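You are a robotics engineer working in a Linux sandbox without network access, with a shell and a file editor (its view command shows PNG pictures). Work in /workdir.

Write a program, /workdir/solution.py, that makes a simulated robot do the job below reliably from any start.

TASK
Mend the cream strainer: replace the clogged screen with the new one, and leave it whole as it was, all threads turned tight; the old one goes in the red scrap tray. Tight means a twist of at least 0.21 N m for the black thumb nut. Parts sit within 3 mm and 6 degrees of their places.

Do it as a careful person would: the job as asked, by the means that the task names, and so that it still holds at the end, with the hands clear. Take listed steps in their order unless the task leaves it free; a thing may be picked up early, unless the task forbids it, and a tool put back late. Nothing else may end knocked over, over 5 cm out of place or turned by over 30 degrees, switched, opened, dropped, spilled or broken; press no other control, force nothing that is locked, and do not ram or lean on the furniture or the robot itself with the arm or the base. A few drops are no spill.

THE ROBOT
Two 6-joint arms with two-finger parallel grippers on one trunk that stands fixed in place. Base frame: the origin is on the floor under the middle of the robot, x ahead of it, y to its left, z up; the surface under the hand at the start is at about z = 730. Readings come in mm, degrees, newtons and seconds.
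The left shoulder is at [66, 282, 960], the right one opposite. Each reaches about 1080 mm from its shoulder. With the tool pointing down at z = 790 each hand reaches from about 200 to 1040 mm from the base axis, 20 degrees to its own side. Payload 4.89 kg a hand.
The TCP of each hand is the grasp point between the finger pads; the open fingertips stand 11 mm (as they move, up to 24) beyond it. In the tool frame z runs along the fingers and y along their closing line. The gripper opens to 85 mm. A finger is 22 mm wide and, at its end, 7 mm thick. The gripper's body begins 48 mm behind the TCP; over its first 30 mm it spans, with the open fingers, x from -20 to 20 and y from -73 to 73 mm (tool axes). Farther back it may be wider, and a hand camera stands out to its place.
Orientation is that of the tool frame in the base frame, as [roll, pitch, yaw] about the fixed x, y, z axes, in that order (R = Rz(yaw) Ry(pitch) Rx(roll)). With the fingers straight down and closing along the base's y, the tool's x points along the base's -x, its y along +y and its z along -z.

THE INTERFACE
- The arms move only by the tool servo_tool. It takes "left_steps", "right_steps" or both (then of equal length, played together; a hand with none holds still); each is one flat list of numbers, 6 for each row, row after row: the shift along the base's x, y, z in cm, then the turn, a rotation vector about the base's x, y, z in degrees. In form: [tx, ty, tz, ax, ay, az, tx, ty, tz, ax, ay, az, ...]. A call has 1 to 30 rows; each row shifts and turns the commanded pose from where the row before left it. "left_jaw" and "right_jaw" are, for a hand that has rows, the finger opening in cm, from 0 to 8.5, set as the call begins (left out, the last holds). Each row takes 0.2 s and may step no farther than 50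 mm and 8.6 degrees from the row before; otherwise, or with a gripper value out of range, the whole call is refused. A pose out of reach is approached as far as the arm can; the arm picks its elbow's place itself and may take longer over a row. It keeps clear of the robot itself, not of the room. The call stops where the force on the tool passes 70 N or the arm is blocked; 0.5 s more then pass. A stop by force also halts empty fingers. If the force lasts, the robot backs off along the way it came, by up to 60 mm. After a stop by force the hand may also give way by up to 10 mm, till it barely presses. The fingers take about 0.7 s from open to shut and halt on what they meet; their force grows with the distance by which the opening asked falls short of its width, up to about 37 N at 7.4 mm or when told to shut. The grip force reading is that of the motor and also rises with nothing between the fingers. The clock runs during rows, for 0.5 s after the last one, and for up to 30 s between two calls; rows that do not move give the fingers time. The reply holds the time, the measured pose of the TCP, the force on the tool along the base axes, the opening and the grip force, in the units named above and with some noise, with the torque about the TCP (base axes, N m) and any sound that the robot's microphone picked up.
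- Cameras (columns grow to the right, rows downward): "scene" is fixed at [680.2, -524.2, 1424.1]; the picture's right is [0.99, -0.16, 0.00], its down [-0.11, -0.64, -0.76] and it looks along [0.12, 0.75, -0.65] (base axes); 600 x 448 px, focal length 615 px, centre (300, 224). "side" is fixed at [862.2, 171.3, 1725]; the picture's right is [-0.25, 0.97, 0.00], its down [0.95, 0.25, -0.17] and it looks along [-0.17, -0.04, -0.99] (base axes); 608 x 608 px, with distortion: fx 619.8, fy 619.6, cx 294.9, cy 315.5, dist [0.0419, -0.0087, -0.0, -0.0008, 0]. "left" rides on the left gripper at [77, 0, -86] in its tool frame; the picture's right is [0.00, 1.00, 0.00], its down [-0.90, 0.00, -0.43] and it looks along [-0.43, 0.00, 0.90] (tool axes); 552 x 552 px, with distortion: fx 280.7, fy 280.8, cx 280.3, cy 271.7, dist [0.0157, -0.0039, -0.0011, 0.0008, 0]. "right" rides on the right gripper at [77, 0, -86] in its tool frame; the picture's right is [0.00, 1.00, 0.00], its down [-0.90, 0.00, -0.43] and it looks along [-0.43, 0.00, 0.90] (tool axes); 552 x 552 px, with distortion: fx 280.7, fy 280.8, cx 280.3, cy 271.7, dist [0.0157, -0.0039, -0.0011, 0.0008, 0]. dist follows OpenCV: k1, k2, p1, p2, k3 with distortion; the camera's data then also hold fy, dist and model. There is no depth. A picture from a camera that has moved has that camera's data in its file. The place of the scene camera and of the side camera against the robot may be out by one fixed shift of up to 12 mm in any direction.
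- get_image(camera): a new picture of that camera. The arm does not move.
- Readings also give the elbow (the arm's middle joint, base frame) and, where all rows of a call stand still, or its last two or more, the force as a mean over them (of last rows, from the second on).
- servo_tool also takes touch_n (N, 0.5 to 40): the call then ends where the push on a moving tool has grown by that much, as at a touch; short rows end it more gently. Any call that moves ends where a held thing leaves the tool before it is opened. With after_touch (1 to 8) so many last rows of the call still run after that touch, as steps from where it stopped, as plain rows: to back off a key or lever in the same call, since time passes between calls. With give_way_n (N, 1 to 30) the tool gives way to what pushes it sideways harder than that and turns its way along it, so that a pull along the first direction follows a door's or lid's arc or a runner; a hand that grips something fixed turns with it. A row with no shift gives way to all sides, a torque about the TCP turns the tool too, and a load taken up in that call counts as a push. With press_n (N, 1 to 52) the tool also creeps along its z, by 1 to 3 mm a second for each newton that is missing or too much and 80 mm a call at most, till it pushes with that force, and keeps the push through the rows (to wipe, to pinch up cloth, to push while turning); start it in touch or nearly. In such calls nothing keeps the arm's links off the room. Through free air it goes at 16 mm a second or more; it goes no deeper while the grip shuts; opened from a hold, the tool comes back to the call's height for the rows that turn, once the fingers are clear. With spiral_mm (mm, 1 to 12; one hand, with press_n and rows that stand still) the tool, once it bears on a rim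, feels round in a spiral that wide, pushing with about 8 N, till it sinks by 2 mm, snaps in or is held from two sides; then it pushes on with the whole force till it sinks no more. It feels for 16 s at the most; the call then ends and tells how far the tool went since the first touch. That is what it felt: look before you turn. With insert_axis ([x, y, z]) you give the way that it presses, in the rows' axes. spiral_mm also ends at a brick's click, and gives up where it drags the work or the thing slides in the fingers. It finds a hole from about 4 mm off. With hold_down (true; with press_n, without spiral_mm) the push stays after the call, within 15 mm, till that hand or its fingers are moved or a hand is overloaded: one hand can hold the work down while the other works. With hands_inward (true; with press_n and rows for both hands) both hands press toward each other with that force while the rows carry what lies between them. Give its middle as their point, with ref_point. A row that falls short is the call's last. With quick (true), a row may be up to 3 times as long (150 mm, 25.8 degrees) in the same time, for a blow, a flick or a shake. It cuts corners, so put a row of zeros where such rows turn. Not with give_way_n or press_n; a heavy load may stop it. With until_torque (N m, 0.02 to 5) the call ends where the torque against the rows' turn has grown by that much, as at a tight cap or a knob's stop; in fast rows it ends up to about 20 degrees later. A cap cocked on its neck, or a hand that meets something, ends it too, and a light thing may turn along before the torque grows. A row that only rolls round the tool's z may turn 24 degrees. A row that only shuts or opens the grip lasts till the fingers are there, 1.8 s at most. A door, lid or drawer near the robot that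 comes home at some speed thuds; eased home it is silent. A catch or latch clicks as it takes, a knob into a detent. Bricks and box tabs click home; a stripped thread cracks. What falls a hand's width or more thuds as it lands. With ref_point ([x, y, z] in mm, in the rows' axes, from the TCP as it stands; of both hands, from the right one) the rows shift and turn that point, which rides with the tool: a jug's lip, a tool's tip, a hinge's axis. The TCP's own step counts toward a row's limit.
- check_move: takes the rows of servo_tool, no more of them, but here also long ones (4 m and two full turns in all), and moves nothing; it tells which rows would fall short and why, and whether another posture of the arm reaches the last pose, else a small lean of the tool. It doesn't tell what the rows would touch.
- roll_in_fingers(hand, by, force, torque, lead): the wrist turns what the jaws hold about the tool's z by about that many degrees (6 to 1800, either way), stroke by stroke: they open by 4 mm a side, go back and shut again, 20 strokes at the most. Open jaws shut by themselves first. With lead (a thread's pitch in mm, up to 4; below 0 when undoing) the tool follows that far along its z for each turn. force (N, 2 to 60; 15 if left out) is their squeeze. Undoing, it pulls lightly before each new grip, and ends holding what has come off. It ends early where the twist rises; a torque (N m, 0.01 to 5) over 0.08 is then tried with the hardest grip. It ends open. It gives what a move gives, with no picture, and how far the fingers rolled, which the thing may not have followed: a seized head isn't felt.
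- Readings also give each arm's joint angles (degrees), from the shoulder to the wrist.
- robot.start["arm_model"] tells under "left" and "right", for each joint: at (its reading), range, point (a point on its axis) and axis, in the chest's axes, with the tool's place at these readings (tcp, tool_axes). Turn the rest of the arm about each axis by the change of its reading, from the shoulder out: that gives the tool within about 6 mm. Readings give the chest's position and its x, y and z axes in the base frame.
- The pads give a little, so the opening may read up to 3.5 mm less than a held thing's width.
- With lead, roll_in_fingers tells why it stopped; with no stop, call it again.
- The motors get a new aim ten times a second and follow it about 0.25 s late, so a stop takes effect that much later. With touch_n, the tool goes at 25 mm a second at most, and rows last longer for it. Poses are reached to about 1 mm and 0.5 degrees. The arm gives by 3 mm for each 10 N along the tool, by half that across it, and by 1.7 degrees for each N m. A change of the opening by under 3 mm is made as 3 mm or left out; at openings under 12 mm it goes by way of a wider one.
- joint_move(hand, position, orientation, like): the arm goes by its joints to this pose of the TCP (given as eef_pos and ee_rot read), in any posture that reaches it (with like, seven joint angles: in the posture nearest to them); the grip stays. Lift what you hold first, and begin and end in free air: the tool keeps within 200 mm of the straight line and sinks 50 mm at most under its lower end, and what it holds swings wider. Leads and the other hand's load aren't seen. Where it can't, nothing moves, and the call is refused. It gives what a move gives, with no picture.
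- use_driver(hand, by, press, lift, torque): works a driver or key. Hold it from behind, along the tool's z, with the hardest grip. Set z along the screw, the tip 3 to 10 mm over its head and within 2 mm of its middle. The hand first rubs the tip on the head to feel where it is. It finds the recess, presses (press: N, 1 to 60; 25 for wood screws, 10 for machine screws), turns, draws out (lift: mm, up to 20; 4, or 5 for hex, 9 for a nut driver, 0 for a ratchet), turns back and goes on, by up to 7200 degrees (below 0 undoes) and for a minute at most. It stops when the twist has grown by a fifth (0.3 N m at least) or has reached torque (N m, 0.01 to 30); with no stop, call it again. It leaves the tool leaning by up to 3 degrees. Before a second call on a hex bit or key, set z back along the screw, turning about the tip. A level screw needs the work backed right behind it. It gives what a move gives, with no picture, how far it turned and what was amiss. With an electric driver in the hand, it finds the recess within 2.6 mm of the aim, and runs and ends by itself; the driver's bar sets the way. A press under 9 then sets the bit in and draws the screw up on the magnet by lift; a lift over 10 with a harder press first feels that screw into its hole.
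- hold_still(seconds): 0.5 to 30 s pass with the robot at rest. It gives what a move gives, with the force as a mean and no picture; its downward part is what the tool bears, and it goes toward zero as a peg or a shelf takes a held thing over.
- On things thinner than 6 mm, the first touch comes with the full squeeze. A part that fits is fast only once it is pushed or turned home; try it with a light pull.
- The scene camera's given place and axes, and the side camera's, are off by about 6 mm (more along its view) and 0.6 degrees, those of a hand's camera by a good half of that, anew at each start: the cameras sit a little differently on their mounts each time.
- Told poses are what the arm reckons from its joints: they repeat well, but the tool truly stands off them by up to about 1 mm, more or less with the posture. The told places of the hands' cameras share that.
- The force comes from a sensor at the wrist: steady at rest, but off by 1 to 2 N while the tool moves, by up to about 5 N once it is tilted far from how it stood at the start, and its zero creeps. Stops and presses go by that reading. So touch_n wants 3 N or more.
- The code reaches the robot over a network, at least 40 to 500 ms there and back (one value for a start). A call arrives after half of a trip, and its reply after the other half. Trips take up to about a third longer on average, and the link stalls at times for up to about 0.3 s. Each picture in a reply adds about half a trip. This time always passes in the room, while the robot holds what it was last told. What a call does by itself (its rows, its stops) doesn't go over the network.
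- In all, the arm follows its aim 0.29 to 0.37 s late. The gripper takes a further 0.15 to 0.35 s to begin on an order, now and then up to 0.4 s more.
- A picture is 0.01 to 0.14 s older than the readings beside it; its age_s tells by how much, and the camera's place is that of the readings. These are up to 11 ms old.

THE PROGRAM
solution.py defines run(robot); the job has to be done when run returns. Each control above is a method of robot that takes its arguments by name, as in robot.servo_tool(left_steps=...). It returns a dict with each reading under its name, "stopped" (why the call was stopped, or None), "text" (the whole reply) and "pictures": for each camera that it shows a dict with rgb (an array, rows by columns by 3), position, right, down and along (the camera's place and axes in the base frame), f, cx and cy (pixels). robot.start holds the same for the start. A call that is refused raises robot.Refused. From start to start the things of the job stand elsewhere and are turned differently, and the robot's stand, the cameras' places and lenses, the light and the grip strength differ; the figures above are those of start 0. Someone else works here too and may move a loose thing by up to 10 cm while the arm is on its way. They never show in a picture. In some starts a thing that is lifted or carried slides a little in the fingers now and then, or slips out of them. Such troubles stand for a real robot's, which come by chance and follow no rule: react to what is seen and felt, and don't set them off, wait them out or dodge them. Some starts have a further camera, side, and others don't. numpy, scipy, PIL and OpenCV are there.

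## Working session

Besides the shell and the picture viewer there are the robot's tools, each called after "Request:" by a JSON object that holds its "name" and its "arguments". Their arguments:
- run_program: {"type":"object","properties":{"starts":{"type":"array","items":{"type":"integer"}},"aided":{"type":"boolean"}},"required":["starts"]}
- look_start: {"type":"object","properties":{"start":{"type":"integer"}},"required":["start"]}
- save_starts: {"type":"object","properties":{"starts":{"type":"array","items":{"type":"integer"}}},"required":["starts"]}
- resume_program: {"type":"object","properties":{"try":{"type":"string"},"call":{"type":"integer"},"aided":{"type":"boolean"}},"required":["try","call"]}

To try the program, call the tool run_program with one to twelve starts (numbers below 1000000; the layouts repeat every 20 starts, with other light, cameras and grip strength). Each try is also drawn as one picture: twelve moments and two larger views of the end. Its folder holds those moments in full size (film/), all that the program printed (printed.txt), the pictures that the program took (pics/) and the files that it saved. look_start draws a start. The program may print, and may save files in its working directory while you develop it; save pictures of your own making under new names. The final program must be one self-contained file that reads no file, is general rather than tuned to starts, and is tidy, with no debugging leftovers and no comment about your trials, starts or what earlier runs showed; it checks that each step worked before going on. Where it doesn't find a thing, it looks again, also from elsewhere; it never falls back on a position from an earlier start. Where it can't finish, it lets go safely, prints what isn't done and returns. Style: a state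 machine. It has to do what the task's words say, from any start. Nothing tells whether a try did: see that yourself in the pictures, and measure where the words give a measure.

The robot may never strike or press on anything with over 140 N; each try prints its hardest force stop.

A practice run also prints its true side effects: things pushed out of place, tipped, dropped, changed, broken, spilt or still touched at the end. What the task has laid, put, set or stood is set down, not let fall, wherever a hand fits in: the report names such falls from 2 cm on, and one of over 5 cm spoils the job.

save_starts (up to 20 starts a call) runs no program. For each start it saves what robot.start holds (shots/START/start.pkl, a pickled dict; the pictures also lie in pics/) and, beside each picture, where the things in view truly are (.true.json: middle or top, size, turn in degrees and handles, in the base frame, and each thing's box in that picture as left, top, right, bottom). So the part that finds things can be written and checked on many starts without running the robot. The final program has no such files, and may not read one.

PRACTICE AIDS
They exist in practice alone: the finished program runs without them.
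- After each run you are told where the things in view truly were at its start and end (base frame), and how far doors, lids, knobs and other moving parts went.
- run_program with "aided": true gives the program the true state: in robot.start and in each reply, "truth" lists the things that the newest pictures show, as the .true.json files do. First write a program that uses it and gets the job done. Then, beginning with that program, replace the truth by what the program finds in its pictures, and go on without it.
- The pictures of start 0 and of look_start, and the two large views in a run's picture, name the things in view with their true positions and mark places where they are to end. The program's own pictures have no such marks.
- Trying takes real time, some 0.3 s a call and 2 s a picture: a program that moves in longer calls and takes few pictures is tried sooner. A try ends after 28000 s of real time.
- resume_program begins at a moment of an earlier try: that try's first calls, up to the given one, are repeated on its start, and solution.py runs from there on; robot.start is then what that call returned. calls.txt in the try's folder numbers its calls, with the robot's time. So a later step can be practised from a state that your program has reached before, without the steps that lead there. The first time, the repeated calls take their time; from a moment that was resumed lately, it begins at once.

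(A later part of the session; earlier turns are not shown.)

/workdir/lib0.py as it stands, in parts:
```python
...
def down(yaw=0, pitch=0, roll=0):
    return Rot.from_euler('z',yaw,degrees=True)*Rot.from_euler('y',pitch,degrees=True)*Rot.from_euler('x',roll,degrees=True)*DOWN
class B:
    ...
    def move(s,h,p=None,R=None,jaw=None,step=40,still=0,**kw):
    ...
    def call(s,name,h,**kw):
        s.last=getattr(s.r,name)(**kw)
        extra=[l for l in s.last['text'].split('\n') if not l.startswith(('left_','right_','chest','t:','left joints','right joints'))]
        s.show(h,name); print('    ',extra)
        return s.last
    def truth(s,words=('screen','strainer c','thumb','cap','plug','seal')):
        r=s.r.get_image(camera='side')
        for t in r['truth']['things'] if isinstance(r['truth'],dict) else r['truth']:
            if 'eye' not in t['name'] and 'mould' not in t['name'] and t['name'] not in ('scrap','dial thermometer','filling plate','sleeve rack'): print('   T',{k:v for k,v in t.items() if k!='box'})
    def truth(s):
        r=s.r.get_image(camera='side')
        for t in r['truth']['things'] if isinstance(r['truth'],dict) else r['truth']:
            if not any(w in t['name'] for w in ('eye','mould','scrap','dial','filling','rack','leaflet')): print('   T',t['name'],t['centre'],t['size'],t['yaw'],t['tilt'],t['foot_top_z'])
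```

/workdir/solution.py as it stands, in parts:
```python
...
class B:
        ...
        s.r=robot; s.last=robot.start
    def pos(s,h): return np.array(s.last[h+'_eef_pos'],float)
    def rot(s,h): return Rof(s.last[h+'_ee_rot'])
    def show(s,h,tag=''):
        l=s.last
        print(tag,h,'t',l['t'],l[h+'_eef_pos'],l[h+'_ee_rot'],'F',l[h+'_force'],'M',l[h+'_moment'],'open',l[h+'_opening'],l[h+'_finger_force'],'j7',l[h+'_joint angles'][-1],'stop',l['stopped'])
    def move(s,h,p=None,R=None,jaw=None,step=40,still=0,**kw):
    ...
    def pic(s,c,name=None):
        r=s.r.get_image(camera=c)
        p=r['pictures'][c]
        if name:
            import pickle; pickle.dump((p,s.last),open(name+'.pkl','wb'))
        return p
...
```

View /workdir/tmp/a.png

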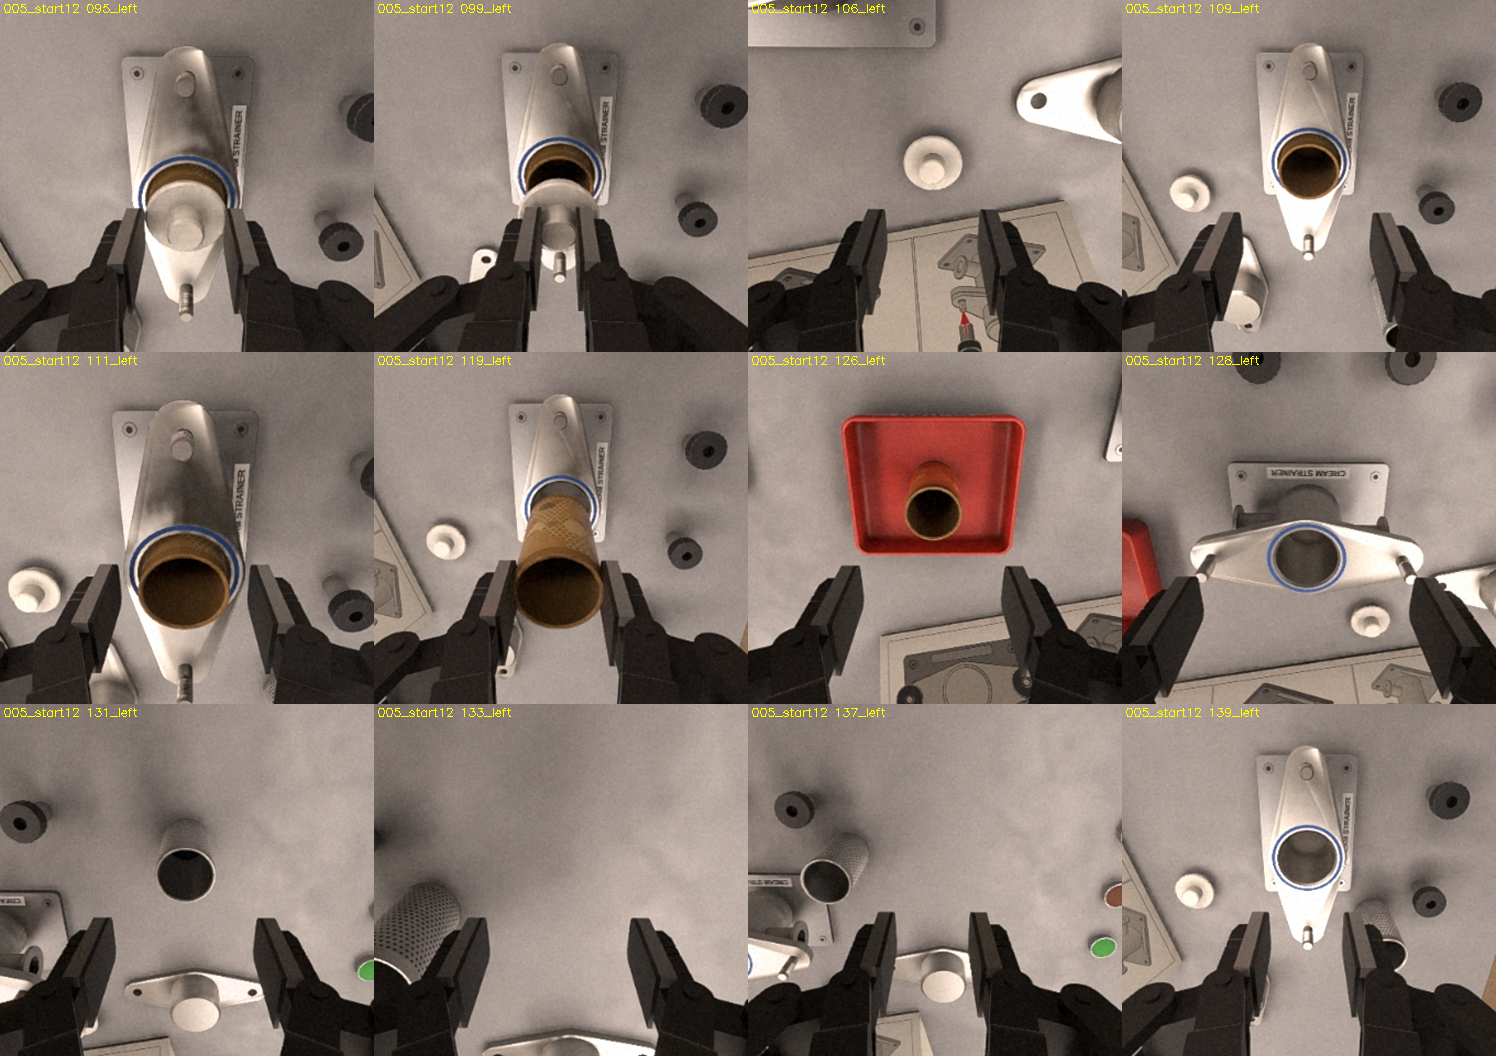

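```bash
cd /workdir; tail -n 1 runs/005_start12/calls.txt; cat lib0.py > solution.py; cat >> solution.py <<'EOF'
def run(robot):
    b=B(robot)
    S=np.array([650,5,0.])
    h='left'
    def pick(x,y,z,yaw,op,cl,up):
        b.move(h,[x,y,up],down(yaw),jaw=op)
        b.move(h,[x,y,z],down(yaw),step=15,still=3)
        b.move(h,None,None,jaw=cl,still=6)
        b.move(h,[x,y,up],down(yaw),step=20)
    def put(x,y,z0,z1,yaw,op,up,rel=True):
        b.move(h,[x,y,up],down(yaw))
        b.move(h,[x,y,z0],down(yaw),step=15,still=2)
        b.move(h,[x,y,z1],down(yaw),step=2.5,touch_n=6)
        b.move(h,None,None,still=3); b.truth()
        if rel:
            b.move(h,None,None,jaw=op,still=5)
            b.move(h,[x,y,up],down(yaw))
    pick(585,96,810,45,52,30,915)
    put(650,5,895,825,90,50,915)
    pick(759,65,767.5,0,35,5,890)
    put(650,5,868,845,90,30,890)
    pick(721,185,765,90,70,30,900)
    put(650,5,878,835,90,70,900)
    pick(540,65,770,0,45,15,900)
    put(650,63,880,850,0,70,900,False)
    for i in range(5):
        r=b.call('roll_in_fingers',h,hand=h,by=1800,lead=1.25,force=30,torque=0.35)
        b.truth()
        if r['stopped']: break
EOF
sed -i 's/^    def truth(s):$/    def truth(s):/' solution.py
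```

```text
123 595.9 s get_image
```

Request:
{"name": "resume_program", "arguments": {"try": "005_start12", "call": 123, "aided": true}}

```text
start 12: the program ran to its end; ended at 707 s after 44 calls; force stops 0; side effects: none; picture: runs/006_start12/film.png
truly, at the start (base frame, mm): new screen middle [563.0, 176.0, 765.0], turned -166.0 degrees; strainer cover middle [650.0, 5.0, 825.0], turned -90.0 degrees; black thumb nut middle [650.0, 63.0, 832.0], turned -90.0 degrees; black thumb nut middle [650.0, -53.0, 832.0], turned -90.0 degrees; scrap top [710.0, -195.0, 734.0], turned -90.0 degrees; blue eye shadow middle [565.0, 354.0, 734.0], turned -90.0 degrees; pink mould sleeve middle [600.0, -380.0, 752.0], turned -90.0 degrees; blue mould sleeve middle [650.0, -380.0, 752.0], turned -90.0 degrees; dial thermometer middle [699.0, -431.0, 763.0], turned -90.0 degrees; brown eye shadow middle [627.0, 354.0, 734.0], turned -90.0 degrees; red scrap tray middle [710.0, -195.0, 745.0], turned -90.0 degrees; grey eye shadow middle [565.0, 411.0, 734.0], turned -90.0 degrees; blue mould sleeve middle [600.0, -430.0, 752.0], turned -90.0 degrees; pink mould sleeve middle [650.0, -430.0, 752.0], turned -90.0 degrees; cream eye shadow middle [627.0, 411.0, 734.0], turned -90.0 degrees; green eye shadow middle [689.0, 354.0, 734.0], turned -90.0 degrees
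truly, at the end (base frame, mm): new screen middle [534.0, 166.0, 749.0], turned -144.0 degrees; screen retainer middle [650.0, 5.0, 763.0], turned -91.0 degrees; strainer cover middle [640.0, 5.0, 837.0], turned -90.0 degrees; black thumb nut middle [628.0, 35.0, 748.0], turned -178.0 degrees; black thumb nut middle [540.0, -25.0, 748.0], turned -75.0 degrees; clogged screen middle [710.0, -195.0, 769.0], turned -170.0 degrees; scrap top [710.0, -195.0, 734.0], turned -90.0 degrees; cream strainer leaflet middle [928.0, -28.0, 863.0], turned -77.0 degrees; red scrap tray middle [710.0, -195.0, 745.0], turned -90.0 degrees; brown eye shadow middle [627.0, 354.0, 734.0], turned -90.0 degrees; green eye shadow middle [689.0, 354.0, 734.0], turned -90.0 degrees; blue eye shadow middle [565.0, 354.0, 734.0], turned -90.0 degrees; cream eye shadow middle [627.0, 411.0, 734.0], turned -90.0 degrees; orange eye shadow middle [689.0, 411.0, 734.0], turned -90.0 degrees; grey eye shadow middle [565.0, 411.0, 734.0], turned -90.0 degrees; pink mould sleeve middle [600.0, -380.0, 752.0], turned -90.0 degrees
.5 0.0 j7 114.6 stop None
move left t 670.1 [540.1, 64.9, 900.2] [-179.8, 0.0, 179.7] F [1.3, -0.8, -0.3] M [0.13, 0.19, 0.0] open 45.3 0.0 j7 23.1 stop None
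move left t 673.3 [539.9, 65.0, 769.9] [179.6, 0.0, -179.7] F [0.8, -0.2, 0.0] M [0.03, 0.13, 0.01] open 45.3 0.0 j7 24.0 stop None
move left t 675.9 [539.9, 65.0, 770.1] [179.6, 0.0, -179.7] F [0.8, -0.5, 0.6] M [0.08, 0.13, 0.01] open 27.6 46.8 j7 24.0 stop None
move left t 678.1 [540.0, 64.9, 899.7] [-179.8, 0.0, 179.8] F [0.7, -0.8, -1.5] M [0.11, 0.1, -0.01] open 27.6 46.1 j7 23.2 stop None
move left t 679.5 [650.3, 63.5, 900.0] [-179.7, 0.0, -179.7] F [0.4, -0.6, -0.6] M [0.07, 0.06, -0.01] open 27.6 46.7 j7 20.1 stop None
move left t 681.0 [649.8, 62.9, 880.1] [179.8, 0.2, 179.8] F [0.4, -0.8, 0.2] M [0.12, 0.06, 0.02] open 27.6 47.0 j7 19.9 stop None
move left t 682.9 [649.8, 62.9, 873.8] [179.8, 0.2, 179.8] F [1.0, -0.3, 0.4] M [0.04, 0.1, 0.01] open 27.6 47.2 j7 19.9 stop stopped in row 6 (left hand): the force on the tool changed by as much as was asked; the commanded pose now lies on the row's line, as far along as the tool got
move left t 684.4 [649.8, 62.9, 873.8] [179.8, 0.2, 179.8] F [0.9, -0.1, -0.7] M [0.03, 0.12, 0.01] open 27.6 46.3 j7 19.9 stop None
   T new screen [534.0, 166.0, 749.0] [37.0, 37.0, 70.0] -144.0 90 [723.0, 774.0]
   T screen retainer [650.0, 5.0, 763.0] [37.0, 37.0, 23.0] -91.0 0 [752.0, 775.0]
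   T strainer cover [651.0, 6.0, 845.0] [142.0, 54.0, 34.0] -86.0 0 [828.0, 862.0]
   T black thumb nut [650.0, 63.0, 852.0] [28.0, 28.0, 36.0] -90.0 0 [834.0, 870.0]
   T black thumb nut [540.0, -25.0, 748.0] [28.0, 28.0, 36.0] -75.0 0 [730.0, 766.0]
   T clogged screen [710.0, -195.0, 769.0] [37.0, 37.0, 70.0] -170.0 0 [734.0, 804.0]
roll_in_fingers left t 707.2 [649.9, 62.9, 870.6] [179.8, -0.1, -169.8] F [1.3, -0.5, -0.2] M [0.06, 0.19, 0.0] open 0.0 33.2 j7 30.2 stop the grip shut on nothing
     ['fingers rolled: 170.0', 'strokes: 2', 'stopped: the grip shut on nothing']
   T new screen [534.0, 166.0, 749.0] [37.0, 37.0, 70.0] -144.0 90 [723.0, 774.0]
   T screen retainer [650.0, 5.0, 763.0] [37.0, 37.0, 23.0] -91.0 0 [752.0, 775.0]
   T strainer cover [640.0, 5.0, 837.0] [142.0, 54.0, 34.0] -90.0 41 [806.0, 868.0]
   T black thumb nut [628.0, 35.0, 748.0] [28.0, 28.0, 36.0] -178.0 77 [727.0, 768.0]
   T black thumb nut [540.0, -25.0, 748.0] [28.0, 28.0, 36.0] -75.0 0 [730.0, 766.0]
   T clogged screen [710.0, -195.0, 769.0] [37.0, 37.0, 70.0] -170.0 0 [734.0, 804.0]
```

```bash
cd /workdir; grep -A0 "stop st\|roll\|\['" runs/006_start12/printed.txt | cut -c1-250
```

```text
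move left t 606.0 [584.9, 96.5, 915.0] [179.9, 0.1, -135.0] F [0.0, 0.6, -0.9] M [-0.11, 0.01, -0.01] open 26.1 0.0 j7 64.2 stop stopped in row 6 (left hand): the held thing left the tool; the commanded pose is now the measured one
--
move left t 615.9 [650.5, 5.5, 831.4] [180.0, 0.1, -90.3] F [0.6, -0.2, 0.8] M [0.02, 0.08, 0.02] open 30.0 0.1 j7 114.1 stop stopped in row 28 (left hand): the force on the tool changed by as much as was asked; the commanded pose now lies on the row
--
move left t 661.7 [650.3, 4.9, 865.6] [179.9, -0.3, -90.2] F [1.0, -0.1, -2.0] M [0.02, 0.12, 0.03] open 48.0 46.8 j7 114.1 stop stopped in row 8 (left hand): the force on the tool changed by as much as was asked; the commanded pose now lies on the r
--
move left t 682.9 [649.8, 62.9, 873.8] [179.8, 0.2, 179.8] F [1.0, -0.3, 0.4] M [0.04, 0.1, 0.01] open 27.6 47.2 j7 19.9 stop stopped in row 6 (left hand): the force on the tool changed by as much as was asked; the commanded pose now lies on the row'
--
roll_in_fingers left t 707.2 [649.9, 62.9, 870.6] [179.8, -0.1, -169.8] F [1.3, -0.5, -0.2] M [0.06, 0.19, 0.0] open 0.0 33.2 j7 30.2 stop the grip shut on nothing
     ['fingers rolled: 170.0', 'strokes: 2', 'stopped: the grip shut on nothing']
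```

```bash
cd /workdir; grep -v "thumb\|clogged" runs/006_start12/printed.txt | cut -c1-150 | sed 's/move left //' | head -44
```

```text
t 598.1 [585.1, 96.3, 915.3] [-179.7, -0.3, -135.1] F [1.6, 0.1, 0.4] M [-0.03, 0.22, -0.01] open 52.5 0.0 j7 63.9 stop None
t 601.1 [584.8, 96.3, 809.7] [179.9, 0.1, -135.0] F [1.7, -0.2, 0.1] M [0.03, 0.24, 0.0] open 52.5 0.0 j7 64.2 stop None
t 603.9 [584.8, 96.3, 809.9] [179.9, 0.1, -135.0] F [1.4, -0.1, -0.1] M [0.02, 0.19, 0.0] open 36.9 45.3 j7 64.2 stop None
t 606.0 [584.9, 96.5, 915.0] [179.9, 0.1, -135.0] F [0.0, 0.6, -0.9] M [-0.11, 0.01, -0.01] open 26.1 0.0 j7 64.2 stop stopped in row 6 (lef
t 608.1 [650.5, 4.6, 915.3] [180.0, 0.1, -89.9] F [-0.5, -0.2, 0.3] M [0.01, -0.05, -0.01] open 30.0 0.1 j7 114.6 stop None
t 609.7 [650.0, 5.6, 894.9] [-180.0, 0.1, -89.8] F [1.2, -0.1, -0.3] M [0.0, 0.18, 0.0] open 30.0 0.1 j7 114.6 stop None
t 615.9 [650.5, 5.5, 831.4] [180.0, 0.1, -90.3] F [0.6, -0.2, 0.8] M [0.02, 0.08, 0.02] open 30.0 0.1 j7 114.1 stop stopped in row 28 (left 
t 617.5 [650.5, 5.5, 831.4] [180.0, 0.1, -90.3] F [0.5, -0.1, 0.2] M [0.01, 0.07, 0.01] open 30.0 0.1 j7 114.1 stop None
   T new screen [534.0, 166.0, 749.0] [37.0, 37.0, 70.0] -144.0 90 [723.0, 774.0]
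   T screen retainer [760.0, 65.0, 741.0] [37.0, 37.0, 23.0] 180.0 0 [730.0, 753.0]
   T strainer cover [721.0, 185.0, 747.0] [142.0, 54.0, 34.0] -90.0 0 [730.0, 764.0]
t 620.2 [650.5, 5.5, 831.4] [180.0, 0.1, -90.3] F [0.6, -0.1, 0.0] M [0.01, 0.09, 0.0] open 50.1 0.1 j7 114.1 stop None
t 621.6 [648.9, 5.3, 915.4] [180.0, 0.1, -90.3] F [1.7, -0.5, 0.1] M [0.06, 0.25, 0.0] open 50.1 0.0 j7 114.1 stop None
t 624.8 [759.2, 64.8, 889.3] [-180.0, -0.4, -179.7] F [0.8, 0.0, -0.1] M [-0.03, 0.11, 0.02] open 34.8 0.1 j7 17.4 stop None
t 628.0 [759.8, 64.8, 768.5] [-179.9, 0.0, 179.9] F [0.5, -0.6, 0.1] M [0.09, 0.08, 0.02] open 34.8 0.1 j7 17.0 stop None
t 630.6 [759.8, 64.8, 768.6] [-179.9, 0.0, 179.9] F [0.7, -0.5, 0.1] M [0.06, 0.09, 0.02] open 15.9 46.8 j7 17.0 stop None
t 632.7 [759.2, 64.9, 889.5] [-179.9, 0.0, 179.9] F [1.6, -0.4, -1.1] M [0.04, 0.22, -0.01] open 15.9 46.7 j7 17.0 stop None
t 635.9 [649.5, 5.2, 889.3] [-180.0, 0.1, -89.8] F [1.3, 0.1, -0.6] M [-0.02, 0.2, 0.01] open 15.9 47.1 j7 114.6 stop None
t 637.5 [650.0, 4.9, 868.1] [-180.0, 0.0, -89.8] F [0.8, -0.2, 0.0] M [0.02, 0.11, 0.01] open 15.9 46.9 j7 114.6 stop None
t 640.3 [650.4, 5.0, 845.5] [179.9, 0.1, -90.3] F [0.5, -0.4, 0.5] M [0.05, 0.06, 0.02] open 15.9 46.6 j7 114.1 stop None
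t 642.1 [650.4, 5.0, 845.6] [179.9, 0.0, -90.3] F [0.5, -0.5, 0.2] M [0.05, 0.07, 0.0] open 15.9 46.5 j7 114.1 stop None
   T new screen [534.0, 166.0, 749.0] [37.0, 37.0, 70.0] -144.0 90 [723.0, 774.0]
   T screen retainer [650.0, 5.0, 818.0] [37.0, 37.0, 23.0] -90.0 0 [807.0, 830.0]
   T strainer cover [721.0, 185.0, 747.0] [142.0, 54.0, 34.0] -90.0 0 [730.0, 764.0]
t 644.8 [650.4, 5.0, 845.6] [179.9, 0.0, -90.3] F [0.7, -0.3, 0.8] M [0.04, 0.1, 0.0] open 30.3 0.0 j7 114.1 stop None
t 646.0 [649.3, 5.3, 890.0] [179.9, 0.1, -89.8] F [0.4, -0.1, -1.9] M [0.01, 0.07, -0.02] open 30.3 0.0 j7 114.6 stop None
t 647.8 [721.1, 184.8, 900.0] [179.9, -0.1, -89.9] F [0.3, -0.2, 0.0] M [0.03, 0.04, 0.0] open 70.5 0.0 j7 98.7 stop None
t 651.1 [721.9, 184.3, 764.7] [-179.9, 0.0, -90.2] F [1.1, -0.4, 0.5] M [0.05, 0.16, 0.0] open 70.5 0.1 j7 98.4 stop None
t 653.9 [721.6, 184.3, 764.7] [180.0, 0.0, -90.2] F [1.7, -0.1, 0.6] M [0.05, 0.23, 0.01] open 48.0 47.7 j7 98.4 stop None
t 656.1 [720.3, 184.8, 899.9] [180.0, 0.0, -90.2] F [1.0, -0.2, -4.7] M [0.02, 0.14, -0.02] open 48.0 46.7 j7 98.4 stop None
t 657.9 [650.1, 5.1, 899.8] [-180.0, 0.2, -89.7] F [0.5, -0.2, -4.7] M [0.02, 0.09, 0.0] open 48.0 46.7 j7 114.8 stop None
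t 659.5 [650.0, 5.0, 877.8] [179.9, -0.3, -90.2] F [1.1, -0.1, -4.0] M [0.02, 0.16, 0.0] open 48.0 46.8 j7 114.2 stop None
t 661.7 [650.3, 4.9, 865.6] [179.9, -0.3, -90.2] F [1.0, -0.1, -2.0] M [0.02, 0.12, 0.03] open 48.0 46.8 j7 114.1 stop stopped in row 8 (lef
t 663.3 [650.3, 4.9, 865.6] [179.9, -0.3, -90.2] F [0.5, -0.2, -2.4] M [0.01, 0.12, 0.01] open 48.0 47.3 j7 114.1 stop None
   T new screen [534.0, 166.0, 749.0] [37.0, 37.0, 70.0] -144.0 90 [723.0, 774.0]
   T screen retainer [650.0, 5.0, 763.0] [37.0, 37.0, 23.0] -91.0 0 [752.0, 775.0]
   T strainer cover [650.0, 6.0, 845.0] [142.0, 54.0, 34.0] -86.0 0 [828.0, 862.0]
t 665.8 [650.3, 4.8, 865.6] [-179.9, 0.2, -90.2] F [0.6, -0.5, 0.5] M [0.07, 0.1, 0.01] open 70.5 0.1 j7 114.3 stop None
t 667.0 [649.6, 4.9, 899.7] [180.0, -0.3, -89.7] F [0.1, 0.1, -1.1] M [-0.02, 0.03, -0.01] open 70.5 0.0 j7 114.6 stop None
t 670.1 [540.1, 64.9, 900.2] [-179.8, 0.0, 179.7] F [1.3, -0.8, -0.3] M [0.13, 0.19, 0.0] open 45.3 0.0 j7 23.1 stop None
t 673.3 [539.9, 65.0, 769.9] [179.6, 0.0, -179.7] F [0.8, -0.2, 0.0] M [0.03, 0.13, 0.01] open 45.3 0.0 j7 24.0 stop None
t 675.9 [539.9, 65.0, 770.1] [179.6, 0.0, -179.7] F [0.8, -0.5, 0.6] M [0.08, 0.13, 0.01] open 27.6 46.8 j7 24.0 stop None
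t 678.1 [540.0, 64.9, 899.7] [-179.8, 0.0, 179.8] F [0.7, -0.8, -1.5] M [0.11, 0.1, -0.01] open 27.6 46.1 j7 23.2 stop None
t 679.5 [650.3, 63.5, 900.0] [-179.7, 0.0, -179.7] F [0.4, -0.6, -0.6] M [0.07, 0.06, -0.01] open 27.6 46.7 j7 20.1 stop None
```

```bash
cd /workdir; cat > exp1.py <<'EOF'
import numpy as np, cv2, math, pickle
from scipy.spatial.transform import Rotation as Rot
def Rof(rpy): return Rot.from_euler('xyz', rpy, degrees=True)
DOWN = Rof([180,0,180])
def down(yaw=0): return Rot.from_euler('z',yaw,degrees=True)*DOWN
class Slip(Exception): pass
BASE={'left':np.array([60,420.]),'right':np.array([60,-420.])}
class B:
    def __init__(s, robot):
        s.r=robot; s.last=robot.start; s.n=0; s.h='left'
    def pos(s): return np.array(s.last[s.h+'_eef_pos'],float)
    def rot(s): return Rof(s.last[s.h+'_ee_rot'])
    def g(s,k): return s.last[s.h+'_'+k]
    def show(s,tag=''):
        print(tag,s.h,'t',s.last['t'],s.g('eef_pos'),s.g('ee_rot'),'F',s.g('force'),'M',s.g('moment'),'open',s.g('opening'),s.g('finger_force'),'j7',s.g('joint angles')[-1],'stop',s.last['stopped'])
    def rows(s,rows,jaw=None,tag='move',**kw):
        h=s.h
        while rows:
            a={h+'_steps':[float(x) for r in rows[:30] for x in r]}; rows=rows[30:]
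            if jaw is not None: a[h+'_jaw']=jaw/10
            s.last=s.r.servo_tool(**a,**kw)
            if s.last['stopped']: break
        s.show(tag)
        if s.last['stopped'] and 'left the tool' in s.last['stopped']: raise Slip()
    def move(s,p=None,R=None,jaw=None,step=40,still=0,**kw):
        p0=s.pos(); R0=s.rot()
        p=p0 if p is None else np.array(p,float); R=R0 if R is None else R
        d=p-p0; rv=(R*R0.inv()).as_rotvec(degrees=True)
        n=max(1,math.ceil(np.linalg.norm(d)/step),math.ceil(np.linalg.norm(rv)/8))
        s.rows([list(d/n/10)+list(rv/n)]*n+[[0]*6]*still,jaw,**kw)
    def jaw(s,w): s.rows([[0]*6],w,'jaw')
    def spin(s,a,jaw=None,stepa=22,**kw):
        n=math.ceil(abs(a)/stepa); z=-s.rot().as_matrix()[:,2]
        s.rows([[0,0,0]+list(z*a/n)]*n,jaw,'spin',**kw)
    def look(s,tag):
        r=s.r.get_image(camera=s.h)
        tr=r['truth']['things'] if isinstance(r['truth'],dict) else r['truth']
        p=dict(r['pictures'][s.h]); p['rgb']=cv2.imencode('.png',p['rgb'])[1]
        pickle.dump(dict(pic=p,truth=tr,tag=tag,hand=s.h,pos=s.pos(),rot=s.g('ee_rot'),opening=s.g('opening')),open(f'v{s.n:03d}_{tag}.pkl','wb')); s.n+=1
        return tr
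    def find(s,name,near,tag):
        ts=[t for t in s.look(tag) if t['name']==name]
        if not ts: return None
        return min(ts,key=lambda t:np.linalg.norm(np.array(t['centre'][:2])-near[:2]))
def run(robot):
    b=B(robot)
    try: job(b,robot)
    except Slip:
        print('EVENT slip-out of',b.held,'at',b.pos(),'t since lift',b.last['t']-b.tl)
        p=b.pos(); robot.hold_still(seconds=3)
        b.move([p[0],p[1],950],down(0),jaw=85)
        t=b.find(b.held,p,'dropped'); print('EVENT lies',t)
        if t:
            c=t['centre']
            for yaw in (0,70):
                b.move([c[0],c[1],890],down(yaw)); print(b.find(b.held,p,'dropped'))
def job(b,robot):
    b.h='right'; b.move([450,-400,1050],down(0)); b.h='left'
    b.move([680,20,1060],down(0))
    tr=b.look('survey'); T={t['name']:t for t in tr}
    S=np.array(T['strainer cover']['centre']); S[2]=0
    obst=[(S[:2]+[0,d],45) for d in (-45,0,45)]
    if 'red scrap tray' in T: obst.append((np.array(T['red scrap tray']['centre'][:2]),85))
    if 'new screen' in T: obst.append((np.array(T['new screen']['centre'][:2]),20)); new=np.array(T['new screen']['centre'])
    else: new=S+[0,200,0]
    for dx,dy,z,yaw in ((0,0,900,-90),(0,0,900,0),(0,0,900,90),(-30,40,980,90),(-30,-40,980,-90)):
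        b.move(S+[dx,dy,z],down(yaw),still=2); b.look('calib')
    def spot(r):
        best=None
        for dx in range(-140,131,10):
            for dy in range(-200,261,10):
                p=S[:2]+[dx,dy]
                if np.linalg.norm(p-BASE['left'])>860: continue
                if min(np.linalg.norm(p-c)-rr for c,rr in obst)<r+45: continue
                if best is None or math.hypot(dx,dy)<best[0]: best=(math.hypot(dx,dy),p)
        obst.append((best[1],r)); return best[1]
    def inhand(name,tag):
        t=b.find(name,b.pos(),'held_'+tag)
        if t is None: print('EVENT not seen',name); return None
        print('HELD',tag,name,np.round(np.array(t['centre'])-b.pos(),1),'yaw',t['yaw'],'tilt',t['tilt'],'t',round(b.last['t']-b.tl,1)); return t
    def lift(name,z):
        b.held=name; b.tl=b.last['t']; inhand(name,'grip')
        p=b.pos(); b.move([p[0],p[1],z],step=20); inhand(name,'lift')
    def put(name,xy,z,yaw,op,up=900):
        b.move([*xy,up],down(yaw)); inhand(name,'carry')
        b.move([*xy,z+14],down(yaw)); b.move([*xy,z-12],step=2.5,touch_n=4)
        inhand(name,'down')
        b.jaw(op); b.move([*xy,up],down(yaw))
    def fetch(name,near,dz,yaw,op,cl,up=900):
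        near=np.array(near[:2],float)
        for k in range(4):
            b.move([*near,up],down(yaw),jaw=op,still=1)
            t=b.find(name,near,'above')
            if t is None: print('EVENT missing',name); continue
            c=np.array(t['centre'])
            if np.linalg.norm(c[:2]-near)>8:
                print('EVENT moved(above)',name,near,c); near=c[:2]; continue
            near=c[:2]
            if name=='strainer cover': yaw=(t['yaw'])%180
            b.move([*near,c[2]+dz],down(yaw),step=20,still=2)
            t=b.find(name,near,'at')
            if t is None or np.linalg.norm(np.array(t['centre'][:2])-near)>5:
                print('EVENT moved(at)',name,near,t and t['centre']); b.move([*near,up]); continue
            b.jaw(cl); lift(name,up); return
        raise RuntimeError('fetch')
    sg=lambda:1 if b.h=='left' else -1
    NUT='black thumb nut'; parks=[]
    for dy in (58,-58):
        b.move(S+[0,dy,900],down(0),jaw=42); b.move(S+[0,dy,853],down(0),step=15,still=1)
        for k in range(12):
            b.spin(-160-b.g('joint angles')[-1])
            b.jaw(15); f0=b.g('force')[2]
            b.spin(320)
            b.rows([[0,0,.15,0,0,0]]*2+[[0]*6]*2,tag='pull')
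            if b.g('force')[2]-f0>-2.5: break
            b.rows([[0,0,-.19,0,0,0]],tag='ease'); b.jaw(40)
        print('STROKES',k+1)
        lift(NUT,900); b.spin(-130)
        p=spot(14); parks.append(p); put(NUT,p,769,0,45)
    fetch('strainer cover',S,18,90,70,30); pc=spot(55); put('strainer cover',pc,765,90,70)
    fetch('screen retainer',S,26,90,35,5); pr=spot(19); put('screen retainer',pr,767,90,35)
    b.move([450,400,1050],down(0)); b.h='right'; b.move(S+[0,0,1000],down(0))
    fetch('clogged screen',S,45,90,52,30,915)
    tc=np.array(T['red scrap tray']['centre'][:2]) if 'red scrap tray' in T else S[:2]+[30,-150]
    b.move([*tc,915],down(0)); t=b.find('red scrap tray',tc,'tray')
    if np.linalg.norm(np.array(t['centre'][:2])-tc)>5: print('EVENT moved tray',tc,t['centre'])
    tc=np.array(t['centre'][:2]); put('clogged screen',tc,814,0,55,915)
    t=b.find('red scrap tray',tc,'tray')
    if np.linalg.norm(np.array(t['centre'][:2])-tc)>5: print('EVENT moved tray late',tc,t['centre'])
    b.move([450,-400,1050],down(0)); b.h='left'; b.move([*new[:2],1000],down(0))
    def fit(name,xy,z0,z1,yaw,op,up=900):
        xy=np.array(xy[:2],float)
        b.move([*xy,up],down(yaw)); t=inhand(name,'carry')
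        if name=='strainer cover': yaw+=90-t['yaw']%180
        off=np.array(t['centre'][:2])-b.pos()[:2]
        if np.linalg.norm(off)>1.2: xy=xy-off
        b.move([*xy,z0],down(yaw),step=15,still=1); inhand(name,'over')
        b.move([*xy,z1-6],step=2.5,touch_n=5); print('FIT',name,'z',b.pos()[2],'want',z1)
        inhand(name,'in')
        if abs(b.pos()[2]-z1)>4: print('EVENT misfit',name); raise RuntimeError('misfit')
        if op: b.jaw(op); b.move([*xy,up],down(yaw))
    fetch('new screen',new,45,0,52,30,915); fit('new screen',S,895,832,90,50,915)
    fetch('screen retainer',pr,26.5,90,35,5); fit('screen retainer',S,866,852,90,30)
    fetch('strainer cover',pc,18,90,70,30); fit('strainer cover',S,878,843,90,70)
    for dy,p in zip((58,-58),parks):
        fetch(NUT,p,21,0,45,15)
        b.move(S+[0,dy,900],down(0)); b.spin(160-b.g('joint angles')[-1]); 
        b.move(S+[0,dy,875],step=15,still=1); inhand(NUT,'over')
        b.move(S+[0,dy,850],step=1.5,touch_n=5); print('FIT nut z',b.pos()[2]); inhand(NUT,'in')
        b.rows([[0,0,-.15,0,0,0]],tag='press')
        b.spin(-320)
        b.rows([[0,0,.12,0,0,0]]*2+[[0]*6]*2,tag='pull'); inhand(NUT,'started')
        b.rows([[0,0,-.2,0,0,0]],tag='ease')
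        for k in range(5):
            b.last=robot.roll_in_fingers(hand='left',by=1800,lead=1.25,force=30,torque=0.35); b.show('ROLL')
            print([l for l in b.last['text'].split('\n') if not l.startswith(('left','right','chest','t:'))])
            if b.last['stopped']: break
        inhand(NUT,'tight')
        b.spin(60-b.g('joint angles')[-1]); b.jaw(15)
        for k in range(5): b.rows([[0,0,0,0,0,-.5]]+[[0]*6]*2,tag='TWIST')
        b.jaw(45)
        b.move(S+[0,dy,900],down(0))
    print('EVENT finished')
EOF
cp exp1.py solution.py
```

```text
(no output)
```

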